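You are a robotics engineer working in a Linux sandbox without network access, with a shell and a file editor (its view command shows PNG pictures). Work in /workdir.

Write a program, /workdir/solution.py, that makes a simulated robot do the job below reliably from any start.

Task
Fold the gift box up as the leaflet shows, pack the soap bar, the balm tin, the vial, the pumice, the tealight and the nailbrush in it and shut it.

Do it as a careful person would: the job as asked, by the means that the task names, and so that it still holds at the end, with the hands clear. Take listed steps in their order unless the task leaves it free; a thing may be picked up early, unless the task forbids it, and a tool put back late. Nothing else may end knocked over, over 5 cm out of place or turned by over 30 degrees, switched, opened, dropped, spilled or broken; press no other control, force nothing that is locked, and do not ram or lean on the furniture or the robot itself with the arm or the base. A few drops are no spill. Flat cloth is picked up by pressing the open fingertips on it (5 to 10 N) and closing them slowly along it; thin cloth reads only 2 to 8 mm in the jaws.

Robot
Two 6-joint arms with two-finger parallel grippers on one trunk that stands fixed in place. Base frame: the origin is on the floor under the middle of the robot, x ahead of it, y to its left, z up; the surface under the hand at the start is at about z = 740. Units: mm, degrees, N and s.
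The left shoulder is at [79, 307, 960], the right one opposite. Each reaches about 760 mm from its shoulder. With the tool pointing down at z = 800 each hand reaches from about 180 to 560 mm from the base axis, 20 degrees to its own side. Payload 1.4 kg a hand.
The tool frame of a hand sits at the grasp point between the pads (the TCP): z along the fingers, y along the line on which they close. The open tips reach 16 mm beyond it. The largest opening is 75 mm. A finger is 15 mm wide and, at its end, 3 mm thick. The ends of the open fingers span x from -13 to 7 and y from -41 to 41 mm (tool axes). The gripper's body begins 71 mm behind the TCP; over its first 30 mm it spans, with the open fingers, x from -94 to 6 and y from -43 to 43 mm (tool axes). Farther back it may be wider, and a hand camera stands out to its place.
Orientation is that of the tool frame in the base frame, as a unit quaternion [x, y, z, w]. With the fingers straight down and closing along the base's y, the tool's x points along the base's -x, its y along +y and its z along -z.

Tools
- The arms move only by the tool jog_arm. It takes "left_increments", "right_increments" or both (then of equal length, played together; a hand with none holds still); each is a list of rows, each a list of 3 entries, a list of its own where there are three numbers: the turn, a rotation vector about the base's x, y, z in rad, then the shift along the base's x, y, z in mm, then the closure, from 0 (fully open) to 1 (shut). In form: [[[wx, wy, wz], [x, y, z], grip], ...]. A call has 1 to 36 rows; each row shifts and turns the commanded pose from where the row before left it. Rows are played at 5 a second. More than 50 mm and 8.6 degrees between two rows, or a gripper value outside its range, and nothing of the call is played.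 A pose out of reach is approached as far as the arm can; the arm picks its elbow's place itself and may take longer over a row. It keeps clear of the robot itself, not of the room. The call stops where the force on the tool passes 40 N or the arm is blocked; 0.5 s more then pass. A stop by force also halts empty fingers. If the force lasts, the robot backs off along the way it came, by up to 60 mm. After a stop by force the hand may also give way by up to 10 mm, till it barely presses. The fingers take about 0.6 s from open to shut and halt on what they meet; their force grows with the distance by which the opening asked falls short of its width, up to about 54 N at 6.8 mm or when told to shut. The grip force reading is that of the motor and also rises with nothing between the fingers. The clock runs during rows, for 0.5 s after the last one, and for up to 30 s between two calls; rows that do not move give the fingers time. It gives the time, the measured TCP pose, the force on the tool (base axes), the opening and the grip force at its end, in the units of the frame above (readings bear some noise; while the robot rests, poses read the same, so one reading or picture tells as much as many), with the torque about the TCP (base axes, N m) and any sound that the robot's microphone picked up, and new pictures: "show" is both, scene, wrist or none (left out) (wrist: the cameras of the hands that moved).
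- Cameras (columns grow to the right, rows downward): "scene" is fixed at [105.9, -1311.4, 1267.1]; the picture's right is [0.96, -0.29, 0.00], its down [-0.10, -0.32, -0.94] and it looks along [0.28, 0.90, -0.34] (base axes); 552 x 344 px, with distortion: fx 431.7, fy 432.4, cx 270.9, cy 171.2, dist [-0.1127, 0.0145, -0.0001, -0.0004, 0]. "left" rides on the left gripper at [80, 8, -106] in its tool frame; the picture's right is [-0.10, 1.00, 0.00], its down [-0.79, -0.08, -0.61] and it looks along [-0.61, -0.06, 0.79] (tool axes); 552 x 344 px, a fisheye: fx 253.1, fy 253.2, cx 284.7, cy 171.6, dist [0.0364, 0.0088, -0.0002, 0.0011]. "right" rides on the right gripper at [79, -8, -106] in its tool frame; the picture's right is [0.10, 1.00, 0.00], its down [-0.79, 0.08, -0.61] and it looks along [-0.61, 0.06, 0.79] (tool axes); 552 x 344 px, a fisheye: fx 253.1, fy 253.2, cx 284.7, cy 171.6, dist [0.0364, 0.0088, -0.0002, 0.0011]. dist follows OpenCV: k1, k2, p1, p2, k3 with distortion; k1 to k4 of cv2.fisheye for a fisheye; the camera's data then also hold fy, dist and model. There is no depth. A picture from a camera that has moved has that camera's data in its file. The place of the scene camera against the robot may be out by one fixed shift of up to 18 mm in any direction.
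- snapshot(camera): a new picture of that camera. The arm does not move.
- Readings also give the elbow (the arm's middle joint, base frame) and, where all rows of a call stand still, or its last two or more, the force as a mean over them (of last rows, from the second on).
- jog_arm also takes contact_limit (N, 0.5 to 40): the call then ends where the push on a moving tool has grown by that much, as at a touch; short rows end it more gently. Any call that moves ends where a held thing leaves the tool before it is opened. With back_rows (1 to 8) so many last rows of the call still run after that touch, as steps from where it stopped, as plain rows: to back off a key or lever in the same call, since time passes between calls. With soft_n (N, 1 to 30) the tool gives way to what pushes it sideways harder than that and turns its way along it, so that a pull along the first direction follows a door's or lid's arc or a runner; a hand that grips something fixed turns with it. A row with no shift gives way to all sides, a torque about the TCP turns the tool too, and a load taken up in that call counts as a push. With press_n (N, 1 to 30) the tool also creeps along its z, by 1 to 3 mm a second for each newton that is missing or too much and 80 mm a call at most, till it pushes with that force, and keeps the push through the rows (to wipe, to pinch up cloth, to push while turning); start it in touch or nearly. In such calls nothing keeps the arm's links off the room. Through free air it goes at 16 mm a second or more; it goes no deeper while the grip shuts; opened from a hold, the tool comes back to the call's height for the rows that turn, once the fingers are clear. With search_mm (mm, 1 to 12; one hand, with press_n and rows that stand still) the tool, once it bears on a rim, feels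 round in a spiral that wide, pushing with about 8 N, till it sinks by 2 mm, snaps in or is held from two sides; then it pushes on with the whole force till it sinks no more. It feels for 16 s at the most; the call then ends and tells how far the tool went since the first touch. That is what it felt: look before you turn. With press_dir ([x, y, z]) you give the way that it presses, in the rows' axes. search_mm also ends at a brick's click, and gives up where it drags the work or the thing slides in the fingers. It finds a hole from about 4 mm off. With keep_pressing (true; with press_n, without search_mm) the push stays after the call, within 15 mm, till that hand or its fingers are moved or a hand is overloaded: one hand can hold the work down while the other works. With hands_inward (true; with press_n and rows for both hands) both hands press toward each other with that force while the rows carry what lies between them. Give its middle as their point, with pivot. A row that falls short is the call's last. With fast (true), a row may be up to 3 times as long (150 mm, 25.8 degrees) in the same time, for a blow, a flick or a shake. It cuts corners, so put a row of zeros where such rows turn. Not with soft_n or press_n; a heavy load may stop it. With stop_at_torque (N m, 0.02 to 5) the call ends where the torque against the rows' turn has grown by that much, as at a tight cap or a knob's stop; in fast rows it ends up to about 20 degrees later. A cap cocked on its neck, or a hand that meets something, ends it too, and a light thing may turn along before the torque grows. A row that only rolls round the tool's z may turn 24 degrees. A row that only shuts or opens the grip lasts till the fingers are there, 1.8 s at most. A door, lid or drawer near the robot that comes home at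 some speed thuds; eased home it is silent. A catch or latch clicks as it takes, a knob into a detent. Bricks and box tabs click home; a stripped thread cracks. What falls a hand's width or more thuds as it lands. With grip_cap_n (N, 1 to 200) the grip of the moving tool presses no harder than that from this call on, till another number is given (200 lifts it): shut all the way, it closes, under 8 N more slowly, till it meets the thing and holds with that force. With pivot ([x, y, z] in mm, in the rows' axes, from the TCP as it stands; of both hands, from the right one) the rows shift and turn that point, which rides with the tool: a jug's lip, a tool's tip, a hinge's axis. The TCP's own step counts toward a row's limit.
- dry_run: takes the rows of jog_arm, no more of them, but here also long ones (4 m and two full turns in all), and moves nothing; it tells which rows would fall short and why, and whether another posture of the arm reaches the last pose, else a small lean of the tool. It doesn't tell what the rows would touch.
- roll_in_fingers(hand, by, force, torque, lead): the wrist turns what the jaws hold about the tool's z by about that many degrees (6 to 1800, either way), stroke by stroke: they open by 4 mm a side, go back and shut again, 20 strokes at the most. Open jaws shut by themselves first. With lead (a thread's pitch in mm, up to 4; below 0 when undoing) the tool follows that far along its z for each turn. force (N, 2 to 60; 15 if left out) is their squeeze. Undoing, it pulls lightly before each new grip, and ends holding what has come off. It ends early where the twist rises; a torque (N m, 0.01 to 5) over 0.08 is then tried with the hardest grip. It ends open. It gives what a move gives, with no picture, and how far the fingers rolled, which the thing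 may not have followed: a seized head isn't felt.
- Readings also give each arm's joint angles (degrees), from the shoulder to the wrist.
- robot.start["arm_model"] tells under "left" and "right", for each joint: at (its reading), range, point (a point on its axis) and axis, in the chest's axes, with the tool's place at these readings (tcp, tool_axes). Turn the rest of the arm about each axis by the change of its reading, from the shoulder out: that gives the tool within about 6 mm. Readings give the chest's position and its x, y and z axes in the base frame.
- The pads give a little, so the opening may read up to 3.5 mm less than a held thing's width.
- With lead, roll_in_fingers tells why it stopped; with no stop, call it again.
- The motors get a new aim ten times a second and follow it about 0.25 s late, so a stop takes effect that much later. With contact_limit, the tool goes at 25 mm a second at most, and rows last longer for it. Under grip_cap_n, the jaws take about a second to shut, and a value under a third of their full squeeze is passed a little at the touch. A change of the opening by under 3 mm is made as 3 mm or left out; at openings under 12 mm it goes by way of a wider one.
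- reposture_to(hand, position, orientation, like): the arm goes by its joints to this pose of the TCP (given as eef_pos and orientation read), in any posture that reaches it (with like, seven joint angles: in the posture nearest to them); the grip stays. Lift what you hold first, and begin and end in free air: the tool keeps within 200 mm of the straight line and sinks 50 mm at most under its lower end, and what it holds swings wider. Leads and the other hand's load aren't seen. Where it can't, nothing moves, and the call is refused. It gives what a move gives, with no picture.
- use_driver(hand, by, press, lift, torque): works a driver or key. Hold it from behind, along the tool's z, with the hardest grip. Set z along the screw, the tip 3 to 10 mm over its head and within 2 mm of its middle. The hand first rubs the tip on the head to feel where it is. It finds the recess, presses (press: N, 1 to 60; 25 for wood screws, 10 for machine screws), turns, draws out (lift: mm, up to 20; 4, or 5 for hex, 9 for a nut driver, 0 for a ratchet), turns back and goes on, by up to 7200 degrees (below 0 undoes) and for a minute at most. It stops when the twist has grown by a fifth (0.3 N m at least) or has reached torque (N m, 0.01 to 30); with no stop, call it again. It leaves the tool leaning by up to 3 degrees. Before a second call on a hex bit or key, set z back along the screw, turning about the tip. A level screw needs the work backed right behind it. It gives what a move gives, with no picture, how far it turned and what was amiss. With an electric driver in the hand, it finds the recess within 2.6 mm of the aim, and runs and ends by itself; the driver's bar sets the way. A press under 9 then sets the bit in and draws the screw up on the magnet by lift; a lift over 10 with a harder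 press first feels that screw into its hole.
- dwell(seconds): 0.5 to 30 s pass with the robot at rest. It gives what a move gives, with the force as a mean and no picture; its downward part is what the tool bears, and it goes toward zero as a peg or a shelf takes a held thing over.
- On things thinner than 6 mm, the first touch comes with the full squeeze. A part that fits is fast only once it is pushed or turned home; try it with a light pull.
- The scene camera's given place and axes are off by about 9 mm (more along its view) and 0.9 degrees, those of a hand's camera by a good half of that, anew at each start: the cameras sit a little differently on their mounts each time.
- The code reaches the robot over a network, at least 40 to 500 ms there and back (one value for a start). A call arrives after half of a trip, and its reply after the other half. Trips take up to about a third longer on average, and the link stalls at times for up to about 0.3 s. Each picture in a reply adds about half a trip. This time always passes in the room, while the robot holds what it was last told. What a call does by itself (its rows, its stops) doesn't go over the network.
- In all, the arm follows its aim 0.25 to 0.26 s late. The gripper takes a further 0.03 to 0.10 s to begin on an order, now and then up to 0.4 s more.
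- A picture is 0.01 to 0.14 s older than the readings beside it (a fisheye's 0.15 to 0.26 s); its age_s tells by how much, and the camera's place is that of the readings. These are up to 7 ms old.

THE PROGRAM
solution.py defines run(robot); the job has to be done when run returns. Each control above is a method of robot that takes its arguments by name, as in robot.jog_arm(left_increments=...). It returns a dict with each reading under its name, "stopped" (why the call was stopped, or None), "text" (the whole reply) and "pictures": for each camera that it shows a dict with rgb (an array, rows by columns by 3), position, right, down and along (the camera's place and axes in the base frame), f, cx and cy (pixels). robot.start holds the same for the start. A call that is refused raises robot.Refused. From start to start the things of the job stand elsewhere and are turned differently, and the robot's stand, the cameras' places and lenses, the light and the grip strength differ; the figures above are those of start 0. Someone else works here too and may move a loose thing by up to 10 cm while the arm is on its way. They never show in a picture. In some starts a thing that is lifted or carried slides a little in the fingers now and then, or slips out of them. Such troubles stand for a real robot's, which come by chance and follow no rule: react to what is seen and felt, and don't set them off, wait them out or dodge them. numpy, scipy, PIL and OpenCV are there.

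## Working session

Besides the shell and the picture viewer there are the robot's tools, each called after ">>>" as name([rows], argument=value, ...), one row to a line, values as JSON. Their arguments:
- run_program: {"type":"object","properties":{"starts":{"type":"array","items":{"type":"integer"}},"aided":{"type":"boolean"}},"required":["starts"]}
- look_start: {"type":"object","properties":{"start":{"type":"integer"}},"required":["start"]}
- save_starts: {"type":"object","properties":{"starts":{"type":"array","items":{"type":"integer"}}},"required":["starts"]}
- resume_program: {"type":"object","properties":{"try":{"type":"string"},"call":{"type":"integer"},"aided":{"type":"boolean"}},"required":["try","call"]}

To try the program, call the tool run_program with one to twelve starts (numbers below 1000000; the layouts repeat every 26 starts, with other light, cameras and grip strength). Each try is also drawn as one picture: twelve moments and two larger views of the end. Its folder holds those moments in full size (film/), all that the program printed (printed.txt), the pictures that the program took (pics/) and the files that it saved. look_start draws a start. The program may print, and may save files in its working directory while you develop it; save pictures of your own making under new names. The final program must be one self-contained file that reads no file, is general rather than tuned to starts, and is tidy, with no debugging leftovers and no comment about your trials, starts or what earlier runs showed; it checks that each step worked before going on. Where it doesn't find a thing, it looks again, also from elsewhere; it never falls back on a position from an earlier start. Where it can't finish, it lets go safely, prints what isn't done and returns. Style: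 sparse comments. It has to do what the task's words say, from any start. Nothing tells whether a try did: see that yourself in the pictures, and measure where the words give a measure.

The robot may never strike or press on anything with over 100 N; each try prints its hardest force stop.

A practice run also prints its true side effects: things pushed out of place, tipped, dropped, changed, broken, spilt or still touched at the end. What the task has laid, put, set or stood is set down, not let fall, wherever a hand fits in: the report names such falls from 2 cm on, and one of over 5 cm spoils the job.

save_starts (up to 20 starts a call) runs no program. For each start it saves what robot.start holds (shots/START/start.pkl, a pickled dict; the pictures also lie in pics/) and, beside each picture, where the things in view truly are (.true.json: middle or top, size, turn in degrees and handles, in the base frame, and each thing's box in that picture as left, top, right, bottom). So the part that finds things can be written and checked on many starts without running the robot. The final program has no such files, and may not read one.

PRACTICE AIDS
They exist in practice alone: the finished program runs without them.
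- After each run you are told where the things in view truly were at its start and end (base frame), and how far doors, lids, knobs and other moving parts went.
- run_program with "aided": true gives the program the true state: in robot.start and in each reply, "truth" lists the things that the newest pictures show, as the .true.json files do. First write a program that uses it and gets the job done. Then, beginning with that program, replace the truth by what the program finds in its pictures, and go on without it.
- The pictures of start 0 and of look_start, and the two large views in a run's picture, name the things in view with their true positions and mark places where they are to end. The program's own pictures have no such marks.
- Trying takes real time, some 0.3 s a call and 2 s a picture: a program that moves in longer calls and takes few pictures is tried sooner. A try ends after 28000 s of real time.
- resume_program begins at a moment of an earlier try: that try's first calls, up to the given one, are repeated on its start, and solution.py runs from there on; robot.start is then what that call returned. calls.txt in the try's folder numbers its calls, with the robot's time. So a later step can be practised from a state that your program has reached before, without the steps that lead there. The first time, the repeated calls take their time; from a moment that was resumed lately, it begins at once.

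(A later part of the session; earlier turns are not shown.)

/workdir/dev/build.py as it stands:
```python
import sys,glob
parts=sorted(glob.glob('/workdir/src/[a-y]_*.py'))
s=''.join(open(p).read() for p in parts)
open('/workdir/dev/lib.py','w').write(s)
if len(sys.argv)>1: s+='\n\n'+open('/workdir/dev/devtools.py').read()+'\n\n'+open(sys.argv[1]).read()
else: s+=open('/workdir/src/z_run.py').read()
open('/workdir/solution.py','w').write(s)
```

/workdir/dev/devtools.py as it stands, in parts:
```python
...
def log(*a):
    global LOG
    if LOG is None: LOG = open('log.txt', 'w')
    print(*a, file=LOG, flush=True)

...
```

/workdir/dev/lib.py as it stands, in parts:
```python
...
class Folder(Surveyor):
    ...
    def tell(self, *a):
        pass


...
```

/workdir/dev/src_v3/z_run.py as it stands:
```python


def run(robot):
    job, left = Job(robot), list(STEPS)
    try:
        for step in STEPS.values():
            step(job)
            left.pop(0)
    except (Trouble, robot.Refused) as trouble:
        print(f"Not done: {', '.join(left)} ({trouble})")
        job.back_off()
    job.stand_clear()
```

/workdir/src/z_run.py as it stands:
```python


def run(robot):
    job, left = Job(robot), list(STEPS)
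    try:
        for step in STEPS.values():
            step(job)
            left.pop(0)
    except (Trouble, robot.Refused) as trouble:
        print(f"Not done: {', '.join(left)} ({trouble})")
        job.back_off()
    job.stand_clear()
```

```bash
cd /workdir && sed -n '/===== 4/,$p' runs/059_start1/log.txt | cut -c1-230 | head -90
```

```text
===== 4 roll the wall over the ears
rehearsed [371.2 -53.   -6.7] 4 t447 c186 box[366.0,-54.0,-7.0] front=24
rehearsed [371.2 -53.   -6.7] 4 t447 c186 
rehearsed [375. -70.   0.] 7 t447 c186 
rehearsed [375. -70.   0.] 7 t447 c186 
rehearsed [360. -50.  -5.] 7 t447 c186 
rehearsed [360. -50.  -5.] 7 t447 c186 
rehearsed [365. -70.   0.] 7 t447 c186 
rehearsed [365. -70.   0.] 7 t447 c186 
rehearsed [370. -30. -15.] 7 t447 c186 
rehearsed [370. -30. -15.] 7 t447 c186 
rehearsed [360. -40. -10.] 7 t447 c186 
rehearsed [360. -40. -10.] 7 t447 c186 
rehearsed [370. -80.  -5.] 7 t447 c186 
rehearsed [370. -80.  -5.] 7 t447 c186 
rehearsed [380. -90.   5.] 10 t447 c186 
 plan left [0, -10] None 12
hold sideL t490 c191 l tip[-2,107,18] lag[-2,0,0] P[-0.2,0.2,0.8] w2.1 box[366.0,-55.0,-6.0] sideL=88
hold sideR t490 c191 r tip[-1,-107,17] lag[-1,-0,-1] P[0.3,-0.1,-1.1] w2.1 
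 saw 198 right 382,-92,5 d5.7,0.0,-0.3 n190 0.87 sideL=87±0.7(86) sideR=90±0.7(88) front=25±1.0(24)
 plan right [-59, 15, 12] [20, 45, -40, 0, 20] 12
   joints [-12.2, 0.2, 0.0, 89.5, 75.5, 89.8, 0.0] [38.7, 7.8, 0.0, 137.7, 38.1, 71.9, -61.3] 45.2 0.0
   >> 199 right hand out of reach, approached as far as the arm can: row 10 (row 10: the arm would meet the robot's body; short by 24.0 mm and 4.0 degrees)
front up t521 c205 r tip[-79,-56,96] lag[4,0,4] P[2.0,0.4,-3.5] w0.0 box[376.0,-92.0,5.0] sideL=85 inner=6 top=8 fearR=89 fearL=89 front=83
rolling t526 c206 r tip[-33,-61,44] lag[4,-2,1] P[-0.9,0.6,-4.6] w50.2 box[377.0,-92.0,5.0] fearR=91 sideL=89 top=89 inner=12 front=89 fearL=93
rolled w44.7 t532 c210 r tip[-57,-54,4] lag[-0,-1,-5] P[-1.1,-0.4,1.3] w44.7 box[376.0,-93.0,4.0] inner=49 front=86 top=85 sideR=90 fearL=89
closing w31.7 t534 c211 r tip[-63,-53,4] lag[-1,-1,-5] P[-0.9,-0.3,2.5] w31.7 box[375.0,-93.0,4.0] inner=64 front=88 top=90
   >> 212 stopped in row 6 (right hand): the held thing left the tool; the commanded pose is now the measured one
closing w20.8 t538 c213 r tip[-73,-53,7] lag[-4,-1,-2] P[0.2,0.0,-1.6] w20.8 box[376.0,-94.0,5.0] inner=105 top=70
pinched w8.6 t540 c214 r tip[-74,-54,7] lag[-1,-1,-1] P[-0.1,0.0,1.0] w8.6 box[375.0,-94.0,5.0] front=90 inner=110
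pressed t552 c222 l tip[-72,63,50] lag[-0,3,-2] P[-0.1,-1.4,-19.0] w0.0 box[375.0,-95.0,5.0] 
eased w8.6 t554 c223 l tip[-72,63,50] lag[-0,3,-2] P[-0.1,-1.4,-19.0] w0.0 
   >> 224 heard: click, click
eased w15.6 t556 c224 l tip[-72,62,49] lag[-0,2,-3] P[-0.1,-1.1,-18.2] w0.0 inner=93 top=86
open t558 c225 l tip[-72,62,49] lag[-0,2,-3] P[-0.1,-1.0,-18.2] w0.0 
 saw 230 right 379,-94,4 d4.5,0.7,-0.5 n217 0.86 front=90±0.6(89)
CHECKPOINT 04 call 230
cpu 36 angles front=90 top=90 inner=90 back=0 lid=0 flap=0 sideL=90 fearL=90 bearL=90 wingL=0 sideR=90 fearR=90 bearR=90 wingR=0
===== 5 bend the back wall
rehearsed [379.5 -94.3   4.5] 12 t568 c230 
 plan left [0, -25, 40, 0] None 12
hold sideL t582 c235 l tip[1,109,12] lag[1,2,-6] P[-0.8,0.0,2.6] w2.1 box[375.0,-94.0,5.0] 
hold sideR t582 c235 r tip[1,-106,19] lag[1,1,1] P[-0.3,-0.4,-0.0] w2.1 
tilted t590 c237 r tip[32,-106,65] lag[3,1,1] P[-0.7,-0.0,-1.1] w2.1 box[398.0,-93.0,4.0] z789.0 tilt39 
 saw 243 right 379,-94,5 d4.5,1.3,-0.5 n208 0.85 back=16±1.2(14) lid=-2±1.5
CHECKPOINT 05 call 243
cpu 2 angles front=90 top=90 inner=90 back=16 lid=-2 flap=0 sideL=89 fearL=90 bearL=90 wingL=0 sideR=89 fearR=90 bearR=90 wingR=0
===== 6 raise the lid
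rehearsed [340. -10.  -5.] 9 t602 c243 box[375.0,-95.0,5.0] back=14
 plan left [0, -10] None 12
hold sideL t616 c248 l tip[0,110,11] lag[0,3,-7] P[-0.1,-0.2,1.2] w2.1 box[375.0,-92.0,4.0] 
hold sideR t616 c248 r tip[-1,-106,18] lag[-1,1,-0] P[-0.1,-0.7,0.6] w2.1 
 saw 257 right 340,-10,-5 d5.0,1.4,-0.6 n186 0.82 back=18±1.4(13) lid=-6±1.7
 plan right [0, 0, 55] None 7
 plan left [0, -30, 55] None 8
hold front t645 c261 l tip[-73,36,14] lag[1,6,-7] P[-1.9,1.5,0.9] w8.6 box[335.0,-10.0,-4.0] z743.0 tilt1 
   >> 263 stopped in row 9 (right hand): the force on the tool passed its limit at 40 N (the readings are from after the stop); the commanded pose is now the measured one
TROUBLE a move was stopped: stopped in row 9 (right hand): the force on the tool passed its limit at 40 N (the readings are from after the stop); the commanded pose is now the measured one t648 c263 box[335.0,-12.0,-4.0] z744.0 ti
 saw 272 right 339,-9,-4 d4.8,1.5,0.0 n191 0.85 back=18±1.3(13) lid=-6±1.5
rehearsed [338.8  -9.5  -4. ] 6 t668 c272 box[334.0,-11.0,-4.0] 
 plan right [0, 0, 55] None 6
 plan left [0, -30, 55] None 8
hold front t683 c276 l tip[-74,32,18] lag[-1,2,-3] P[-0.6,2.3,3.4] w8.6 box[332.0,-11.0,-3.0] 
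   >> 278 stopped in row 9 (right hand): the force on the tool passed its limit at 40 N (the readings are from after the stop); the commanded pose is now the measured one
TROUBLE a move was stopped: stopped in row 9 (right hand): the force on the tool passed its limit at 40 N (the readings are from after the stop); the commanded pose is now the measured one t686 c278 box[332.0,-12.0,-3.0] 
 saw 286 right 336,-9,-3 d5.2,0.5,-0.3 n186 0.84 back=18±1.3(15) lid=-4±1.5
rehearsed [336.2  -9.5  -3.3] 7 t704 c286 box[331.0,-10.0,-3.0] 
 plan right [0, 0, 55] None 11
 plan left [0, -30, 55] None 7
hold front t718 c290 l tip[-73,31,20] lag[1,1,-1] P[-0.3,1.1,1.8] w8.6 inner=95
   >> 292 stopped in row 9 (right hand): the force on the tool passed its limit at 40 N (the readings are from after the stop); the commanded pose is now the measured one
TROUBLE a move was stopped: stopped in row 9 (right hand): the force on the tool passed its limit at 40 N (the readings are from after the stop); the commanded pose is now the measured one t722 c292 box[331.0,-12.0,-3.0] z744.0 ti
 saw 301 right 359,26,-3 d30.5,38.0,-0.0 n151 0.51 back=36±2.4(15) lid=-4±3.0
rehearsed [340. -10.   0.] 5 t741 c301 box[329.0,-12.0,-3.0] 
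rehearsed [340. -10.   0.] 8 t741 c301 
 plan left [0, -10] None 12
hold sideL t752 c305 l tip[0,116,21] lag[0,9,3] P[0.3,-2.1,-3.6] w0.0 box[328.0,-17.0,-2.0] 
TROUBLE the left hand does not feel the card between its fingers t752 c305 
 saw 314 left 335,-14,-3 d7.3,3.0,-0.5 n300 0.88 back=16±1.1(14) lid=-4±1.3
Traceback (most recent call last):
  File "solution.py", line 2279, in run
    STEPS[names[k]](c); dump(c, f'{k:02d}')
    ~~~~~~~~~~~~~~~^^^
  File "solution.py", line 2117, in raise_back
    self.repeat(partial(self.where_room, 340, self.with_either(Job.raise_lid), self.look_at_lid, 6, 10),
    ~~~~~~~~~~~^^^^^^^^^^^^^^^^^^^^^^^^^^^^^^^^^^^^^^^^^^^^^^^^^^^^^^^^^^^^^^^^^^^^^^^^^^^^^^^^^^^^^^^^^
  File "solution.py", line 2059, in repeat
    raise trouble or Trouble("it did not come out as it should")
```

```bash
cd /workdir && sed -n '/===== 6/,$p' runs/059_start5/log.txt | cut -c1-250 | head -90
```

```text
===== 6 raise the lid
rehearsed [340.   0.   0.] 5 t646 c277 box[372.0,-54.0,-9.0] back=12
rehearsed [340.   0.   0.] 5 t646 c277 
rehearsed [330.   0.   0.] 5 t646 c277 
rehearsed [330.   0.   0.] 5 t646 c277 
rehearsed [340.   0.  -5.] 5 t646 c277 
rehearsed [340.   0.  -5.] 5 t646 c277 
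rehearsed [340.   0.   5.] 5 t646 c277 
rehearsed [340.   0.   5.] 5 t646 c277 
rehearsed [350.   0.   0.] 5 t646 c277 
rehearsed [350.   0.   0.] 5 t646 c277 
rehearsed [340. -30.   0.] 5 t646 c277 
rehearsed [340. -30.   0.] 5 t646 c277 
rehearsed [330.   0.  -5.] 5 t646 c277 
rehearsed [330.   0.  -5.] 5 t646 c277 
rehearsed [330.   0.   5.] 5 t646 c277 
rehearsed [330.   0.   5.] 5 t646 c277 
rehearsed [350.   0.  -5.] 5 t646 c277 
rehearsed [350.   0.  -5.] 5 t646 c277 
rehearsed [350.   0.   5.] 5 t646 c277 
rehearsed [350.   0.   5.] 5 t646 c277 
rehearsed [330. -30.   0.] 5 t646 c277 
rehearsed [330. -30.   0.] 5 t646 c277 
rehearsed [340. -30.  -5.] 5 t646 c277 
rehearsed [340. -30.  -5.] 5 t646 c277 
 plan left [0, -10] None 12
hold sideL t686 c281 l tip[-0,107,18] lag[-0,0,-0] P[0.0,0.2,-0.5] w2.3 box[371.0,-56.0,-9.0] 
hold sideR t686 c281 r tip[-1,-107,19] lag[-1,0,1] P[0.1,0.2,-0.9] w2.0 
 saw 288 right 342,-33,-5 d-6.4,-3.1,-0.7 n227 0.92 back=13±1.1(11) lid=-2±1.4
 plan right [0, 0, 55] None 4
 plan left [0, -30, 55] None 8
hold front t711 c292 l tip[-71,29,22] lag[2,-1,1] P[-0.3,0.8,0.5] w8.6 box[351.0,-31.0,-4.0] 
lid t733 c296 r tip[44,-127,119] lag[6,-1,-1] P[-3.1,-0.3,-0.5] w0.0 box[349.0,-32.0,-5.0] z742.0 tilt1 wingR=6
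off t737 c297 box[349.0,-31.0,-5.0] wingR=2
 saw 299 right 343,-33,-6 d-6.4,-1.8,-0.5 n175 0.89 back=45±0.9 lid=13±1.2
CHECKPOINT 06 call 299
cpu 33 angles front=90 top=90 inner=90 back=45 lid=13 flap=0 sideL=89 fearL=90 bearL=86 wingL=0 sideR=89 fearR=90 bearR=86 wingR=0
===== 7 fold the wings
rehearsed [342.6 -32.8  -5.5] 7 t741 c299 
 plan right [40, 20] None 7
 plan left [0, -30, 55] None 11
hold front t756 c305 l tip[-72,29,23] lag[2,-1,2] P[-0.2,0.6,0.0] w8.6 box[352.0,-31.0,-5.0] inner=95
caught t764 c308 r tip[71,-130,157] lag[5,0,1] P[-0.9,-0.7,1.3] w2.0 
held t777 c310 r tip[53,-80,154] lag[2,-1,0] P[-0.2,-0.1,-0.9] w2.0 box[352.0,-31.0,-6.0] wingR=145 flap=-8 lid=20
off t786 c314 wingR=85 lid=12
 saw 316 right 346,-34,-6 d-6.0,-2.5,-0.3 n199 0.88 back=42±1.1 lid=11±1.3 wingR=85±4.0
rehearsed [346.  -33.5  -6.3] -inf t789 c316 
rehearsed [340.   0.   0.] 7 t789 c316 
 plan left [0, -10] None 12
hold sideL t805 c322 l tip[-1,107,17] lag[-1,-0,-1] P[-0.2,0.1,1.2] w2.0 box[352.0,-33.0,-6.0] top=84
hold sideR t805 c322 r tip[2,-107,17] lag[2,-0,-1] P[-0.4,0.2,0.8] w2.0 
 saw 331 right 339,-3,-1 d-5.5,-3.4,-0.6 n221 0.85 back=41±1.0(40) lid=12±1.4(12)
 plan left [40, 20] None 7
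 plan right [0, -15, 55] None 9
hold front t831 c335 r tip[-71,-14,20] lag[2,1,-1] P[-0.1,-1.0,0.5] w8.6 box[346.0,0.0,0.0] flap=-1
caught t840 c338 l tip[69,132,156] lag[3,2,-0] P[-0.7,0.3,0.6] w2.0 
held t852 c340 l tip[51,81,154] lag[1,3,-0] P[0.0,-0.4,-0.8] w2.0 wingL=145 flap=-9 lid=19
off t861 c344 wingL=85 lid=12
 saw 346 left 341,-1,-1 d-5.0,-1.5,-0.5 n196 0.88 back=41±1.1 lid=12±1.6 wingL=85±4.0
CHECKPOINT 07 call 346
cpu 7 angles front=90 top=90 inner=90 back=41 lid=12 flap=0 sideL=89 fearL=90 bearL=86 wingL=85 sideR=89 fearR=90 bearR=86 wingR=85
===== 8 fold the flap
rehearsed [341.   -1.5  -0.5] 11 t865 c346 
 plan right [135, 35, 15, 1, 115, 38] None 36
 plan left [0, -30, 55] None 11
hold front t889 c353 l tip[-72,29,21] lag[2,-1,-0] P[-0.4,1.4,0.8] w8.6 box[350.0,1.0,-1.0] inner=97 flap=-1
caught t902 c357 r tip[19,-34,195] lag[5,1,1] P[-0.4,-0.0,-0.8] w2.0 box[349.0,1.0,0.0] flap=2 lid=23
held t917 c360 r tip[219,-33,117] lag[1,2,1] P[-1.3,-0.5,-0.0] w2.0 box[349.0,2.0,0.0] flap=132 lid=13
off t924 c364 flap=77
 saw 369 right 344,-2,-1 d-6.3,-2.8,-0.5 n201 0.72 back=32±1.3 lid=12±1.9(11) flap=40±3.2(77)
CHECKPOINT 08 call 369
cpu 6 angles front=90 top=90 inner=90 back=32 lid=12 flap=40 sideL=89 fearL=90 bearL=86 wingL=85 sideR=89 fearR=90 bearR=86 wingR=85
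===== 9 pack the things
 spotted 371 right teal[439,-381,748 0 0.69]d-4,-4 nail[361,-348,748 74 0.62]d-4,-4 | not soap0.00 balm0.01 vial0.02 pumi0.03
 plan right [-22, -56, 3] None 12
 spotted 373 right  | not soap0.00 balm0.01 vial0.02 pumi0.05 teal0.41 nail0.19
 spotted 375 right teal[439,-382,748 0 0.45]d-4,-5 nail[360,-349,748 74 0.60]d-5,-5 | not soap0.00 balm0.01 vial0.02 pumi0.03
 plan right [-22, -56, 3] None 12
 spotted 377 right  | not soap0.00 balm0.01 vial0.02 pumi0.05 teal0.38 nail0.21
 spotted 379 right teal[438,-382,748 0 0.68]d-5,-5 nail[360,-349,748 74 0.61]d-5,-5 | not soap0.00 balm0.01 vial0.02 pumi0.03
 plan right [-22, -56, 3] None 12
 spotted 381 right  | not soap0.00 balm0.01 vial0.02 pumi0.05 teal0.38 nail0.21
 spotted 383 right teal[439,-382,748 0 0.49]d-4,-5 nail[361,-348,748 74 0.64]d-4,-4 | not soap0.00 balm0.01 vial0.02 pumi0.03
 plan right [-22, -56, 3] None 12
 spotted 385 right  | not soap0.00 balm0.01 vial0.02 pumi0.05 teal0.42 nail0.21
 spotted 387 right teal[439,-382,748 0 0.67]d-4,-5 nail[361,-348,748 74 0.58]d-4,-4 | not soap0.00 balm0.01 vial0.02 pumi0.03
 plan right [-22, -56, 3] None 12
 spotted 389 right teal[437,-382,748 0 0.45]d-6,-5 | not soap0.00 balm0.01 vial0.02 pumi0.05 nail0.27
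 spotted 391 right teal[439,-382,748 0 0.65]d-4,-5 nail[361,-348,748 74 0.58]d-4,-4 | not soap0.00 balm0.01 vial0.02 pumi0.03
 plan right [-22, -56, 3] None 12
```

```bash
cd /workdir && cat dev/mont.py; sed -n '/===== 9/,$p' runs/059_start9/log.txt | cut -c1-220 | head -70; python - <<'E'
import cv2,numpy as np
fs=['runs/059_start5/saw0371s.jpg','runs/059_start5/saw0373s.jpg','runs/059_start5/saw0369.jpg','runs/059_start1/saw0301.jpg']
ims=[cv2.imread(f) for f in fs]
cv2.imwrite('tmp/m.png',np.vstack([np.hstack(ims[:2]),np.hstack(ims[2:])]))
E
```

```text
import sys,cv2,numpy as np
def mont(files,out,cols=2,scale=1.0):
    ims=[cv2.imread(f) for f in files]
    h,w=ims[0].shape[:2]
    o=[]
    for f,im in zip(files,ims):
        im=cv2.resize(im,(int(w*scale),int(h*scale)),interpolation=cv2.INTER_CUBIC if scale>1 else cv2.INTER_AREA)
        cv2.putText(im,f.split('/')[-1][:-4],(3,14),0,0.45,(0,0,0),3);cv2.putText(im,f.split('/')[-1][:-4],(3,14),0,0.45,(0,255,255),1)
        o.append(im)
    while len(o)%cols: o.append(np.zeros_like(o[0]))
    cv2.imwrite(out,np.vstack([np.hstack(o[i:i+cols]) for i in range(0,len(o),cols)]))
if __name__=='__main__':
    mont(sys.argv[4:],sys.argv[1],int(sys.argv[2]),float(sys.argv[3]))
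===== 9 pack the things
 spotted 380 right teal[432,-472,748 0 0.58]d-7,-6 nail[348,-494,748 110 0.72]d-10,-5 | not soap0.00 balm0.01 vial0.01 pumi0.03
 plan right [-22, -56, 3] None 12
 spotted 382 right nail[348,-494,748 110 0.68]d-10,-5 | not soap0.00 balm0.01 vial0.02 pumi0.05 teal0.00
around nailbrush t1043 c387 r tip[3,-462,6] lag[-3,1,-2] P[0.1,0.1,-0.8] w51.5 
gripped t1046 c388 r tip[5,-462,7] lag[-1,1,-1] P[-0.1,0.0,-1.0] w27.5 
down t1059 c394 r tip[-26,-60,-0] lag[-4,-4,-3] P[-0.4,0.2,0.2] w27.5 top=84 back=33
 saw 399 right 335,-31,1 d-3.5,-2.4,-0.9 n140 0.63 back=28±2.2(33) lid=2±3.1
 spotted 399 right  | not soap0.00 balm0.00 vial0.04 pumi0.04 teal0.02 nail0.23
 spotted 401 right nail[312,-93,743 0 0.52]d-3,-1 | not soap0.00 balm0.00 vial0.00 pumi0.04 teal0.01
 plan right [-22, -56, 3] None 8
 spotted 403 right nail[313,-91,743 0 0.64]d-2,1 | not soap0.00 balm0.00 vial0.00 pumi0.04 teal0.03
around nailbrush t1080 c407 r tip[-26,-62,0] lag[-3,-2,-3] P[-0.3,0.0,0.9] w52.0 
gripped t1084 c408 r tip[-26,-60,-0] lag[-2,-1,-3] P[-0.4,-0.1,0.7] w27.5 box[339.0,-30.0,2.0] 
down t1095 c415 r tip[-25,-58,2] lag[-4,-2,-1] P[-0.1,0.1,-1.5] w27.2 
 saw 420 right 336,-32,1 d-2.9,-2.1,-0.8 n135 0.62 back=26±2.2(34) lid=6±3.3
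 spotted 420 right  | not soap0.00 balm0.00 vial0.04 pumi0.04 teal0.02 nail0.21
 spotted 422 right nail[311,-92,743 2 0.56]d-4,-1 | not soap0.00 balm0.00 vial0.00 pumi0.04 teal0.00
 plan right [-22, -56, 3] None 10
 spotted 424 right nail[313,-90,743 0 0.63]d-2,1 | not soap0.00 balm0.00 vial0.00 pumi0.04 teal0.03
around nailbrush t1117 c428 r tip[-28,-59,1] lag[-4,-2,-2] P[-0.2,0.0,0.7] w52.0 
gripped t1121 c429 r tip[-27,-59,0] lag[-3,-1,-3] P[-0.4,-0.1,1.5] w27.5 box[339.0,-31.0,2.0] 
down t1129 c433 r tip[-25,-58,0] lag[-3,-2,-3] P[-0.5,0.1,0.7] w27.5 
 saw 438 right 336,-34,1 d-3.2,-2.5,-1.0 n151 0.67 back=21±2.2(34) lid=13±3.4
 spotted 438 right  | not soap0.00 balm0.00 vial0.01 pumi0.04 teal0.02 nail0.21
 spotted 440 right nail[314,-93,743 0 0.47]d-3,-1 | not soap0.00 balm0.00 vial0.00 pumi0.05 teal0.01
 plan right [-22, -56, 3] None 10
 spotted 442 right nail[315,-92,743 0 0.64]d-2,0 | not soap0.00 balm0.00 vial0.01 pumi0.04 teal0.03
around nailbrush t1152 c447 r tip[-24,-60,2] lag[-3,-2,-1] P[-0.2,0.2,-0.7] w51.5 
gripped t1156 c448 r tip[-25,-60,0] lag[-3,-2,-3] P[-0.4,0.2,0.5] w27.5 
down t1166 c454 r tip[-26,-60,0] lag[-4,-4,-3] P[-0.2,0.0,-0.6] w27.5 
 saw 459 right 336,-34,1 d-2.9,-3.3,-1.1 n146 0.66 back=24±2.2(34) lid=8±3.3
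 spotted 459 right  | not soap0.00 balm0.00 vial0.04 pumi0.04 teal0.02 nail0.24
 spotted 461 right nail[313,-95,743 0 0.53]d-3,-1 | not soap0.00 balm0.00 vial0.00 pumi0.05 teal0.00
 plan right [-22, -56, 3] None 9
 spotted 463 right nail[314,-94,743 0 0.64]d-2,0 | not soap0.00 balm0.00 vial0.00 pumi0.04 teal0.03
around nailbrush t1188 c467 r tip[-25,-61,2] lag[-2,-2,-1] P[-0.1,0.2,-0.9] w52.0 
gripped t1192 c468 r tip[-25,-61,1] lag[-2,-2,-2] P[-0.5,0.1,0.7] w27.5 
down t1203 c475 r tip[-27,-60,1] lag[-5,-4,-2] P[0.0,0.1,-1.8] w27.5 
 saw 480 right 336,-33,1 d-3.3,-2.4,-1.1 n158 0.69 back=22±2.2(34) lid=12±3.4
 spotted 480 right  | not soap0.00 balm0.00 vial0.02 pumi0.04 teal0.02 nail0.24
 spotted 482 right nail[313,-96,743 0 0.47]d-1,-0 | not soap0.00 balm0.00 vial0.00 pumi0.04 teal0.01
 plan right [-22, -56, 3] None 12
 spotted 484 right nail[313,-94,743 0 0.67]d-1,2 | not soap0.00 balm0.00 vial0.01 pumi0.05 teal0.02
around nailbrush t1225 c488 r tip[-27,-62,2] lag[-3,-2,-1] P[-0.1,-0.0,-0.3] w51.5 
gripped t1229 c489 r tip[-27,-62,1] lag[-3,-1,-2] P[-0.1,-0.2,0.4] w27.8 box[339.0,-32.0,3.0] 
down t1240 c496 r tip[-25,-59,1] lag[-3,-3,-2] P[-0.3,0.0,-0.5] w27.8 
 saw 501 right 335,-35,1 d-3.6,-2.9,-1.8 n146 0.65 back=23±2.2(34) lid=11±3.4
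 spotted 501 right  | not soap0.00 balm0.00 vial0.02 pumi0.04 teal0.02 nail0.24
 spotted 503 right nail[314,-96,743 0 0.43]d-2,-1 | not soap0.00 balm0.00 vial0.00 pumi0.05 teal0.01
 plan right [-22, -56, 3] None 9
 spotted 505 right nail[315,-95,743 0 0.64]d-1,0 | not soap0.00 balm0.00 vial0.01 pumi0.11 teal0.18
around nailbrush t1263 c510 r tip[-25,-61,2] lag[-3,-1,-1] P[-0.2,0.0,-0.8] w51.5 
gripped t1267 c511 r tip[-26,-61,0] lag[-4,-2,-3] P[-0.3,0.1,-0.4] w27.5 box[339.0,-33.0,3.0] 
down t1276 c516 r tip[-27,-59,0] lag[-5,-3,-3] P[-0.2,0.2,-0.8] w27.5 
 saw 521 right 336,-35,1 d-3.5,-2.8,-1.6 n139 0.61 back=23±2.2(35) lid=10±3.3
 spotted 521 right  | not soap0.00 balm0.00 vial0.02 pumi0.04 teal0.02 nail0.24
Traceback (most recent call last):
  File "solution.py", line 2279, in run
    STEPS[names[k]](c); dump(c, f'{k:02d}')
    ~~~~~~~~~~~~~~~^^^
  File "solution.py", line 2132, in pack_all
    self.repeat(partial(self.pack, name), lambda failed: name in self.packed, tries=7)
    ~~~~~~~~~~~^^^^^^^^^^^^^^^^^^^^^^^^^^^^^^^^^^^^^^^^^^^^^^^^^^^^^^^^^^^^^^^^^^^^^^^
  File "solution.py", line 2059, in repeat
    raise trouble or Trouble("it did not come out as it should")
<run_path>.Trouble: it did not come out as it should
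```

View /workdir/tmp/m.png

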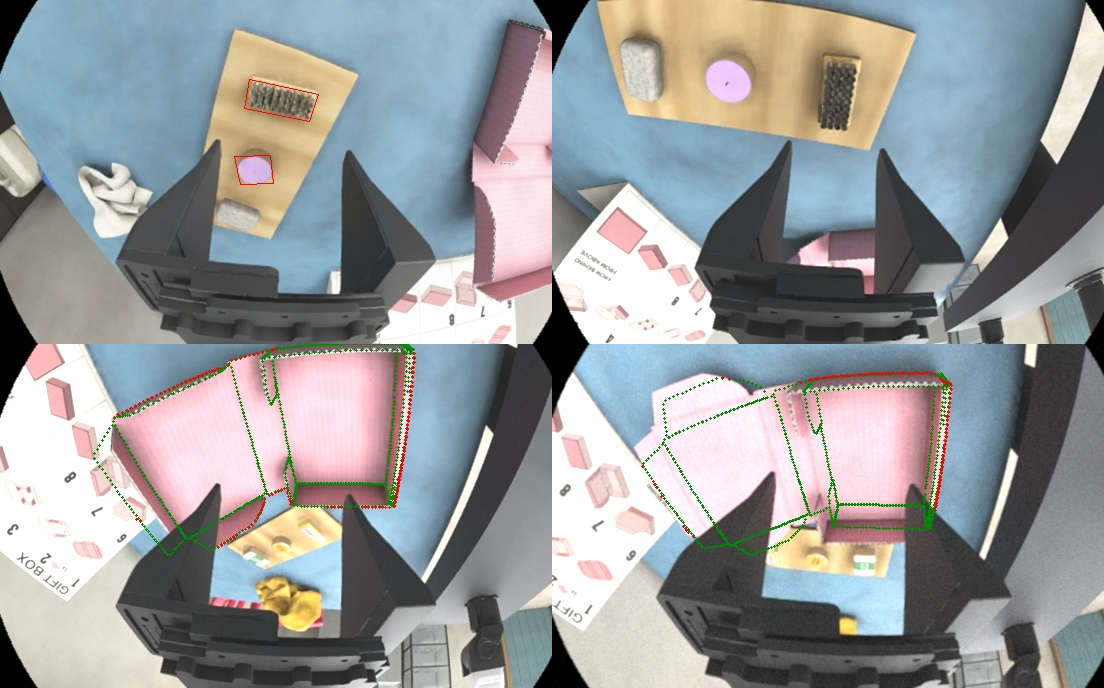

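```bash
cd /workdir && ls runs/059_start1 runs/059_start1/film | head -80 | tr '\n' ' '; sed -n 258,266p runs/059_start1/calls.txt | cut -c1-300; cat src/d_see.py
```

```text
runs/059_start1: 00.state 01.state 02.state 03.state 04.state 05.state calls.txt film film.png log.txt pics printed.txt saw0010.jpg saw0010.pkl saw0012.jpg saw0012.pkl saw0014.jpg saw0014.pkl saw0016.jpg saw0016.pkl saw0018.jpg saw0018.pkl saw0020.jpg saw0020.pkl saw0023.jpg saw0023.pkl saw0025.jpg saw0025.pkl saw0027.jpg saw0027.pkl saw0029.jpg saw0029.pkl saw0031.jpg saw0031.pkl saw0033.jpg saw0033.pkl saw0035s.jpg saw0037s.jpg saw0040.jpg saw0040.pkl saw0062.jpg saw0062.pkl saw0082.jpg saw0082.pkl saw0103.jpg saw0103.pkl saw0126.jpg saw0126.pkl saw0149.jpg saw0149.pkl saw0172.jpg saw0172.pkl saw0186.jpg saw0186.pkl saw0198.jpg saw0198.pkl saw0230.jpg saw0230.pkl saw0243.jpg saw0243.pkl saw0257.jpg saw0257.pkl saw0272.jpg saw0272.pkl saw0286.jpg saw0286.pkl saw0301.jpg saw0301.pkl saw0314.jpg saw0314.pkl solution.py  runs/059_start1/film: 00_0s.png 01_24s.png 02_66s.png 03_93s.png 04_123s.png 05_176s.png 258 636.4 s jog_arm
259 640.3 s jog_arm
260 642.7 s jog_arm
261 644.6 s jog_arm
262 645.8 s jog_arm
263 648.4 s jog_arm
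264 649.7 s jog_arm
265 651.5 s jog_arm
266 654.1 s jog_arm


# ---------------------------------------------------------------- seeing the box


def make_rim():
    """Points along the card's cut edges: panel, flat place, outward direction."""
    rim = []
    for name, (_, _, _, outline) in PANELS.items():
        centre = outline.mean(0)
        for a, b in zip(outline, np.roll(outline, -1, 0)):
            length = np.linalg.norm(b - a)
            if length < 8:
                continue
            out = vec(a[1] - b[1], b[0] - a[0]) / length
            out *= np.sign(out @ (a - centre))
            for t in np.linspace(3 / length, 1 - 3 / length, max(2, int(length / 5))):
                p = a + t * (b - a)
                joined = any(outside(n, p + 0.5 * out) < 0 for n in PANELS if n != name)
                rim.append((list(PANELS).index(name), *p, *out, joined))
    return np.array(rim)


RIM = make_rim()


def hits(frames, eye, rays):
    """Distance along each ray to each panel (inf where it passes)."""
    far = np.full((len(PANELS), len(rays)), np.inf)
    for k, name in enumerate(PANELS):
        R, t = frames[name]
        o, d = (eye - t) @ R, rays @ R
        s = (CARD / 2 - o[2]) / np.where(np.abs(d[:, 2]) < 1e-6, 1e-6, d[:, 2])
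        ok = (s > 0) & (outside(name, o[:2] + s[:, None] * d[:, :2]) < 0.5)
        far[k, ok] = s[ok]
    return far


def tints(rgb):
    level = rgb.mean(-1) + 20
    r, g, b = np.moveaxis(rgb, -1, 0)
    return (r - g) / level, (b - g) / level


def is_card(rgb):
    red, blue = tints(rgb)
    lit = rgb.max(-1) > np.where(red > 0.12, 55, 105)
    return (red > 0.012) & (red < 0.5) & (blue > -0.3 * red - 0.035) & (blue < red + 0.03) & lit


def is_table(rgb):
    red, blue = tints(rgb)
    return (blue - red > 0.13) & (red < -0.04) & (rgb.max(-1) > 60)


def is_ground(rgb):
    """Anything that is neither card nor the dark robot."""
    return is_table(rgb) | ((rgb.max(-1) > 150) & ~is_card(rgb))


def white_balance(data):
    """Gains that make the gripper's body, at the foot of a hand picture, grey."""
    body = np.asarray(data["rgb"])[305:335, 200:370].reshape(-1, 3).mean(0)
    return body.mean() / body


def develop(data, balance):
    """A picture in true hues, with the table at one brightness and clipped colours made good."""
    raw = np.asarray(data["rgb"]).astype(np.float32)
    full_r, full_g, full_b = np.moveaxis(cv2.blur(raw, (3, 3)) > 250, -1, 0)
    r, g, b = np.moveaxis(raw * balance, -1, 0)
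    g = np.where(full_g & full_b & ~full_r, np.maximum(g, 1.2 * r), g)
    b = np.where(full_b, np.maximum(b, np.where(full_r, 1.0, 1.1) * g), b)
    table = is_table(np.stack([r, g, b], -1))
    level = np.median(g[table]) if table.sum() > 2000 else 170
    r = np.where(full_r, np.maximum(r, (1.05 if level > 195 else 1.0) * g), r)
    return Picture(data, (np.stack([r, g, b], -1) * 170 / level).astype(np.float32), 255 * balance * 170 / level)


def make_borders():
    borders = {}
    for name, (_, _, _, outline) in PANELS.items():
        legs = zip(outline, np.roll(outline, -1, 0))
        flat = np.concatenate([np.linspace(a, b, 1 + int(np.linalg.norm(b - a) / 35), endpoint=False) for a, b in legs])
        borders[name] = np.c_[flat, np.full(len(flat), CARD / 2)]
    return borders


BORDERS = make_borders()


def card_votes(pic):
    """A quarter-size picture: 1 on card, -1 where there is none."""
    smooth = cv2.GaussianBlur(pic.rgb, (0, 0), 1.0)
    return cv2.resize(is_card(smooth) - is_ground(smooth).astype(np.float32), None, fx=0.25, fy=0.25, interpolation=cv2.INTER_AREA)


def silhouette(pic, eye, axes, angles):
    frames, mask = fold_frames(angles), np.zeros((int(pic.size[1]) // 4, int(pic.size[0]) // 4), np.uint8)
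    P = [flat @ frames[name][0].T + frames[name][1] for name, flat in BORDERS.items()]
    uv = np.rint(((pic.pixels((np.concatenate(P) - eye) @ axes) + 0.5) / 4 - 0.5) * 16).astype(np.int32)
    for part in np.split(uv, np.cumsum([len(p) for p in P])[:-1]):
        cv2.fillPoly(mask, [part], 1, shift=4)
    return mask


def climb(score, x, spread, strides=(1, 0.5, 0.25, 0.12)):
    """Pattern search for the best score, in strides that are parts of each value's spread."""
    best = score(x)
    for stride in strides:
        for _ in range(8):
            before = best
            for step in np.diag(spread * stride):
                for y in (x + step, x - step):
                    if (value := score(y)) > best:
                        best, x = value, y
            if best == before:
                break
    return best, x


def best_step(profile, allowed, s):
    """Where along each profile the allowed fall is steepest, and how steep."""
    fall = profile[:, 4:-8] - profile[:, 8:-4]
    j = np.where(allowed, fall, 0).argmax(1)
    i, k = np.arange(len(j)), np.clip(j, 1, fall.shape[1] - 2)
    a, b, c = fall[i, k - 1], fall[i, k], fall[i, k + 1]
    part = np.clip(0.5 * (a - c) / np.minimum(a - 2 * b + c, -1e-6), -1, 1)
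    return s[6:-6][k] + 0.5 * part, np.where(allowed[i, j] & (j == k), b, 0)


def rim_points(frames, chosen, face=0.0):
    R = np.array([frames[n][0] for n in PANELS])[chosen[:, 0].astype(int)]
    t = np.array([frames[n][1] for n in PANELS])[chosen[:, 0].astype(int)]
    flat = np.c_[chosen[:, 1:3], CARD / 2 + face + np.zeros(len(chosen))]
    return np.einsum("nij,nj->ni", R, flat) + t, R


def find_rim(pic, eye, axes, angles, reach):
    """Match the box's outline against the table; eye and axes are the camera's, in the box frame."""
    frames = fold_frames(angles)
    P, R = rim_points(frames, RIM)
    out = np.einsum("nij,nj->ni", R[:, :, :2], RIM[:, 3:5])
    along = np.cross(R[:, :, 2], out)
    away = unit(np.cross(along, P - eye))
    away *= np.sign((away * out).sum(1) + 1e-9)[:, None]
    face = CARD / 2 * np.sign((away * R[:, :, 2]).sum(1))
    P = P + face[:, None] * R[:, :, 2]
    dist = np.linalg.norm(P - eye, axis=1)
    uv = pic.pixels((P - eye) @ axes)
    clear = np.isinf(hits(frames, eye, unit(P + away * (1 + 0.008 * dist[:, None]) - eye)).min(0))
    keep = clear & pic.holds(uv) & (((P - eye) @ axes)[:, 2] > 10)
    P, uv, along, away = P[keep], uv[keep], along[keep], away[keep]
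    t = unit(pic.pixels((P + along - eye) @ axes) - uv)
    n = np.c_[-t[:, 1], t[:, 0]]
    n *= np.sign(((pic.pixels((P + away - eye) @ axes) - uv) * n).sum(1))[:, None]
    s = np.arange(-reach - 3, reach + 3.01, 0.5)
    line = uv[:, None] + s[:, None] * n[:, None]
    rgb = np.stack([sum(sample(pic.rgb[..., c], line + k * t[:, None]) for k in (-1, 1)) / 2 for c in range(3)], -1)
    table, card = is_table(rgb[:, 12:]), is_card(rgb[:, :-12])
    shift, steep = best_step(rgb[..., 0] - 0.7 * rgb[..., 2], card & table, s)
    other = best_step(rgb @ (1, -1.5, 0.5), card & is_ground(rgb[:, 12:]) & ~table, s)
    shift, steep = np.where(steep > 8, shift, other[0]), np.maximum(steep, other[1])
    found = uv + shift[:, None] * n
    good = (steep > 8) & pic.holds(found)
    backed = (is_card(rgb) | is_ground(rgb))[:, [0, -1]].all(1)
    return RIM[keep][good], face[keep][good], found[good], n[good], RIM[keep][backed, 0]


def fit_box(pic, eye, axes, cover, angles, loose):
    """Fit the camera's pose in the box frame (prior covariance cover) and the loose creases (name: spread)."""
    names = list(loose)
    prior = np.zeros((6 + len(names),) * 2)
    prior[:6, :6] = np.linalg.inv(cover)
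    prior[6:, 6:] = np.diag([loose[n] ** -2.0 for n in names])
    x, info = np.zeros(len(prior)), prior

    def state(x):
        return eye + x[3:6], spin(x[:3]) @ axes, {**angles, **{n: angles[n] + d for n, d in zip(names, x[6:])}}

    spread = np.sqrt(np.trace(cover[3:, 3:])) * pic.f[0] / np.linalg.norm(eye) + 5 * np.sqrt(np.trace(cover[:3, :3]))
    reach = float(np.clip(1.5 * spread + max([0, *loose.values()]), 6, 45))
    for reach in [round(reach * 0.6 ** k) for k in range(6) if reach * 0.6 ** k > 3.5] + [3, 3]:
        rim, face, found, n, tried = find_rim(pic, *state(x), reach)
        if len(rim) < 10:
            return None

        def miss(x):
            e, A, a = state(x)
            return ((pic.pixels((rim_points(fold_frames(a), rim, face)[0] - e) @ A) - found) * n).sum(1)

        J = slopes(miss, x)
        for _ in range(3):
            r = miss(x)
            w = 1 / (1 + (6 * r / reach) ** 2) / (reach / 3) ** 2
            info = J.T @ (w[:, None] * J) + prior
            x = x - np.linalg.solve(info, J.T @ (w * r) + prior @ x)
    close = np.abs(miss(x)) < 1.2
    after = np.linalg.inv(info)
    return dict(x=x[:6], cover=after[:6, :6], angles=state(x)[2], count=close.sum(), share=close.sum() / len(tried),
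                spread=dict(zip(names, np.sqrt(np.diag(after)[6:]))), state=state(x), found=found[close],
                seen={name: int((rim[close, 0] == k).sum()) for k, name in enumerate(PANELS)})


def make_finger_rim():
    """Outline of an open finger as its own camera sees it: place, direction, way out in the picture."""
    rim = []
    for s in (1, -1):
        for a, b, count, out in (((7, 40.6, 14), (7, 45.8, -14), 9, (s, 0)), ((7, 50.3, -24), (7, 63.1, -55), 8, (s, 0)),
                                 ((7, 38.4, 14.5), (7, 38.9, 14.5), 2, (0, -1)), ((3, 38.3, 16), (-6, 38.3, 16), 3, (-s, 0)),
                                 ((-11, 38.65, 13), (-40, 40.5, -17), 8, (-s, 0))):
            a, b = vec(*a) * (1, s, 1), vec(*b) * (1, s, 1)
            rim += [np.r_[a + t * (b - a), unit(b - a), out] for t in np.linspace(0, 1, count)]
    return np.array(rim)


FINGER_RIM = make_finger_rim()


def fit_fingers(pic, arm):
    """How the hand's camera sits, from the open fingers: (values, information) or None."""
    def pixels(x, P):
        p, R = arm.camera_on_tool(x)
        return pic.pixels((P - p) @ R)

    P, bright = FINGER_RIM[:, :3], pic.rgb.max(-1)
    x, prior = np.zeros(6), np.diag(ARM_SPREAD[14:] ** -2.0)
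    for reach in (16, 10, 6, 3, 3, 2):
        uv = pixels(x, P)
        t = unit(pixels(x, P + FINGER_RIM[:, 3:6]) - uv)
        n = np.c_[-t[:, 1], t[:, 0]]
        n *= np.sign((n * FINGER_RIM[:, 6:]).sum(1))[:, None]
        s = np.arange(-reach - 3, reach + 3.01, 0.5)
        v = sample(bright, uv[:, None] + s[:, None] * n[:, None])
        shift, steep = best_step(-v, (v[:, :-12] < 125) & (v[:, 12:] > v[:, :-12] + 35), s)
        good = steep > 15
        found = uv + shift[:, None] * n

        def miss(x):
            return ((pixels(x, P) - found) * n).sum(1)[good]

        J = slopes(miss, x)
        for _ in range(4):
            r = miss(x)
            w = 1 / (1 + (4 * r / reach) ** 2) / (reach / 3) ** 2
            info = J.T @ (w[:, None] * J)
            x = x - np.linalg.solve(info + prior, J.T @ (w * r) + prior @ x)
    return (x, info + prior) if (np.abs(miss(x)) < 1).sum() > 40 else None
```

```bash
cd /workdir && ls runs/059_start1/film; cat > dev/e30.py <<'E'
FROM='/workdir/runs/059_start1/05.state'
UPTO=7
def before(c):
    old=c.take
    def take(r):
        old(r)
        if 259<c.robot.n<265: log(c.robot.n, r['text'][:1500].split('truth')[0]); c.tell('x',c.right)
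        if c.robot.n==263:
            for cam in ('scene','right'): c.robot.robot.snapshot(camera=cam)
            raise SystemError
        return r
    c.take=take
E
python dev/build.py dev/e30.py
```

```text
00_0s.png
01_24s.png
02_66s.png
03_93s.png
04_123s.png
05_176s.png
06_224s.png
07_318s.png
08_397s.png
09_507s.png
10_699s.png
11_772s.png
```

>>> resume_program(try="059_start1", call=243, aided=true)

```text
start 1: the program ran to its end; ended at 666 s after 30 calls; force stops 0; side effects: none; picture: runs/060_start1/film.png
truly, at the start (base frame, mm): gift box middle [362.0, -56.0, 741.0], turned -97.0 degrees; soap bar middle [357.0, 182.0, 757.0], turned -96.0 degrees; gift box inside top [364.0, -56.0, 743.0], turned -97.0 degrees; balm tin middle [440.0, 167.0, 757.0], turned -110.0 degrees; vial middle [524.0, 151.0, 757.0], turned -103.0 degrees; pumice middle [339.0, -346.0, 757.0], turned 59.0 degrees; tealight middle [418.0, -379.0, 756.0], turned 67.0 degrees; nailbrush middle [496.0, -413.0, 757.0], turned 73.0 degrees; yellow t-shirt middle [492.0, 481.0, 773.0], its own corners (two of the hem, then the upper outer ends) [[507.0, 525.0, 741.0], [512.0, 470.0, 741.0], [511.0, 382.0, 741.0], [441.0, 526.0, 741.0]], the middle of its top edge [490.0, 451.0, 797.0], 19% lying open; muslin middle [504.0, -653.0, 754.0], its own corners [[494.0, -583.0, 741.0], [440.0, -628.0, 741.0], [534.0, -691.0, 767.0], [579.0, -621.0, 741.0]], 22% lying open; brush board middle [418.0, -379.0, 744.0], turned 67.0 degrees; soap board middle [440.0, 167.0, 744.0], turned -100.0 degrees; gift box left front ear middle [276.0, 86.0, 741.0], turned to -0.0 degrees (shut 90.0, open 0.0); gift box left side middle [378.0, 74.0, 741.0], turned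 to 0.0 degrees (shut 90.0, open 0.0)
truly, at the end (base frame, mm): gift box middle [330.0, -6.0, 741.0], turned -95.0 degrees; soap bar middle [357.0, 182.0, 757.0], turned -96.0 degrees; gift box inside top [332.0, -7.0, 743.0], turned -95.0 degrees; balm tin middle [440.0, 167.0, 757.0], turned -110.0 degrees; vial middle [523.0, 153.0, 757.0], turned -105.0 degrees; pumice middle [339.0, -346.0, 757.0], turned 59.0 degrees; tealight middle [418.0, -379.0, 756.0], turned 67.0 degrees; nailbrush middle [496.0, -413.0, 757.0], turned 73.0 degrees; brush board middle [418.0, -379.0, 744.0], turned 67.0 degrees; yellow t-shirt middle [492.0, 481.0, 773.0], its own corners (two of the hem, then the upper outer ends) [[507.0, 525.0, 741.0], [512.0, 470.0, 741.0], [511.0, 382.0, 741.0], [441.0, 526.0, 741.0]], the middle of its top edge [490.0, 451.0, 797.0], 19% lying open; soap board middle [440.0, 167.0, 744.0], turned -100.0 degrees; gift box right side middle [322.0, -113.0, 766.0], turned to 89.0 degrees (shut 90.0, open 0.0); gift box left side middle [339.0, 100.0, 766.0], turned to 89.0 degrees (shut 90.0, open 0.0); gift box right back ear middle [397.0, -92.0, 766.0], turned to 90.2 degrees (shut 90.0, open 0.0); gift box right lid wing middle [517.0, -143.0, 772.0], turned to 0.7 degrees (shut 90.0, open 0.0); gift box left front ear middle [264.0, 77.0, 767.0], turned to 89.6 degrees (shut 90.0, open 0.0)
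truly, parts that move: gift box left front ear turns from 90 (shut) to 0 (open) degrees: -0 at the start, -27.9 to 146.2 on the way, 89.6 at the end; gift box left side turns from 90 (shut) to 0 (open) degrees: 0 at the start, 0 to 146.7 on the way, 89 at the end; gift box front wall turns from 90 (shut) to 0 (open) degrees: -0 at the start, -0 to 90 on the way, 89.4 at the end; gift box wall top turns from 90 (shut) to 0 (open) degrees: -0 at the start, -0 to 97.9 on the way, 86.3 at the end; gift box inner wall turns from 90 (shut) to 0 (open) degrees: -0 at the start, -0 to 109.9 on the way, 92.8 at the end; gift box left back ear turns from 90 (shut) to 0 (open) degrees: 0 at the start, -27.9 to 152.6 on the way, 89.4 at the end; gift box right front ear turns from 90 (shut) to 0 (open) degrees: -0 at the start, -70 to 147.4 on the way, 89.6 at the end; gift box right side turns from 90 (shut) to 0 (open) degrees: 0 at the start, 0 to 158.3 on the way, 89 at the end
FAILED at 6 SystemError()
ile "solution.py", line 1016, in together
    return self.run(self.sweep(plans, step), **options)
           ~~~~~~~~^^^^^^^^^^^^^^^^^^^^^^^^^^^^^^^^^^^^
  File "solution.py", line 1000, in run
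    reply = self.play(tracks, **options)
  File "solution.py", line 677, in play
    reply = self.take(self.robot.jog_arm(**call))
  File "solution.py", line 2300, in take
    raise SystemError
SystemError
```

```bash
cd /workdir && grep -v "^left\|^chest\|^time" runs/060_start1/log.txt | cut -c1-260 | head -70; ls runs/060_start1/pics | tail -3; python dev/mont.py tmp/m.png 2 1.2 $(ls runs/060_start1/pics/*.png | tail -2)
```

```text
===== 6 raise the lid
rehearsed [340. -10.  -5.] 9 t602 c243 box[375.0,-95.0,5.0] back=14
 plan left [0, -10] None 12
hold sideL t616 c248 l tip[-0,111,11] lag[-0,4,-7] P[0.1,-0.2,1.2] w2.1 box[373.0,-93.0,4.0] 
hold sideR t616 c248 r tip[-2,-106,17] lag[-2,1,-1] P[-0.0,-0.6,0.6] w2.1 
 saw 257 right 340,-9,-5 d5.2,2.4,0.1 n191 0.80 back=16±1.3(13) lid=-4±1.5
 plan right [0, 0, 55] None 7
 plan left [0, -30, 55] None 9
260 time: 642.3
right_eef_pos: [530.5, -203.2, 797.2]
right_orientation: [0.04, 0.886, 0.462, -0.009]
right_contact_force: [0.4, 0.4, -0.1]
right_wrist_torque: [-0.04, 0.04, -0.02]
right_grip_width: 0.0
right_finger_force: 43.6
right_joint angles: [-4.7, 74.9, 0.0, 43.9, 65.9, 35.0, -1.9]
right_elbow: [334.0, -323.0, 1029.1]
x t642 c260 r tip[206,-166,48] lag[-1,-0,3] P[-0.2,0.1,-0.3] w0.0 box[335.0,-11.0,-5.0] 
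261 time: 644.4
right_eef_pos: [530.5, -203.1, 797.2]
right_orientation: [0.04, 0.886, 0.462, -0.009]
right_contact_force: [0.9, 0.5, 0.9]
right_mean force: [0.0, 0.06, 0.27]
right_wrist_torque: [0.01, 0.04, -0.02]
right_grip_width: 0.0
right_finger_force: 44.1
right_joint angles: [-4.7, 74.9, 0.0, 43.9, 65.9, 35.0, -1.9]
right_elbow: [334.0, -323.0, 1029.1]
x t644 c261 r tip[206,-166,48] lag[-1,-0,3] P[-0.2,0.1,-0.3] w0.0 box[335.0,-10.0,-4.0] z743.0 tilt1 
hold front t644 c261 l tip[-73,34,16] lag[1,4,-6] P[-2.3,2.7,1.6] w8.6 box[335.0,-10.0,-4.0] z743.0 tilt1 
262 time: 645.6
right_eef_pos: [530.5, -203.1, 797.2]
right_orientation: [0.04, 0.886, 0.462, -0.009]
right_contact_force: [-0.1, 0.7, -0.3]
right_wrist_torque: [-0.03, 0.03, -0.02]
right_grip_width: 0.0
right_finger_force: 43.5
right_joint angles: [-4.7, 74.9, 0.0, 43.9, 65.9, 35.0, -1.9]
right_elbow: [334.0, -323.0, 1029.1]
x t646 c262 r tip[206,-166,48] lag[-1,-0,3] P[-0.2,0.1,-0.3] w0.0 box[335.0,-10.0,-4.0] z743.0 tilt1 
263 time: 648.0
right_eef_pos: [537.7, -164.3, 749.7]
right_orientation: [0.037, 0.885, 0.464, 0.0]
right_contact_force: [5.2, -3.7, 0.5]
right_wrist_torque: [-0.04, -0.02, 0.06]
right_grip_width: 0.0
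right_finger_force: 43.9
right_joint angles: [-0.4, 78.6, 0.0, 47.3, 51.3, 34.8, 5.7]
right_elbow: [338.8, -302.0, 1012.0]
right joints allow a turn about the tool's z of: [110.0, -120.0]
x t648 c263 r tip[211,-128,2] lag[4,-2,6] P[-0.3,0.4,-0.9] w0.0 box[335.0,-10.0,-4.0] z743.0 tilt1 
Traceback (most recent call last):
  File "solution.py", line 2279, in run
    STEPS[names[k]](c); dump(c, f'{k:02d}')
    ~~~~~~~~~~~~~~~^^^
  File "solution.py", line 2117, in raise_back
    self.repeat(partial(self.where_room, 340, self.with_either(Job.raise_lid), self.look_at_lid, 6, 10),
    ~~~~~~~~~~~^^^^^^^^^^^^^^^^^^^^^^^^^^^^^^^^^^^^^^^^^^^^^^^^^^^^^^^^^^^^^^^^^^^^^^^^^^^^^^^^^^^^^^^^^
  File "solution.py", line 2054, in repeat
    trouble = self.attempt(act)
  File "solution.py", line 2044, in attempt
    act()
    ~~~^^
  File "solution.py", line 2080, in where_room
    step(self)
    ~~~~^^^^^^
  File "solution.py", line 2083, in <lambda>
    return [lambda job, s=s: method(job, job.arm_at(s)) for s in self.near_first()]
311_scene.png
312_right.json
312_right.png
```

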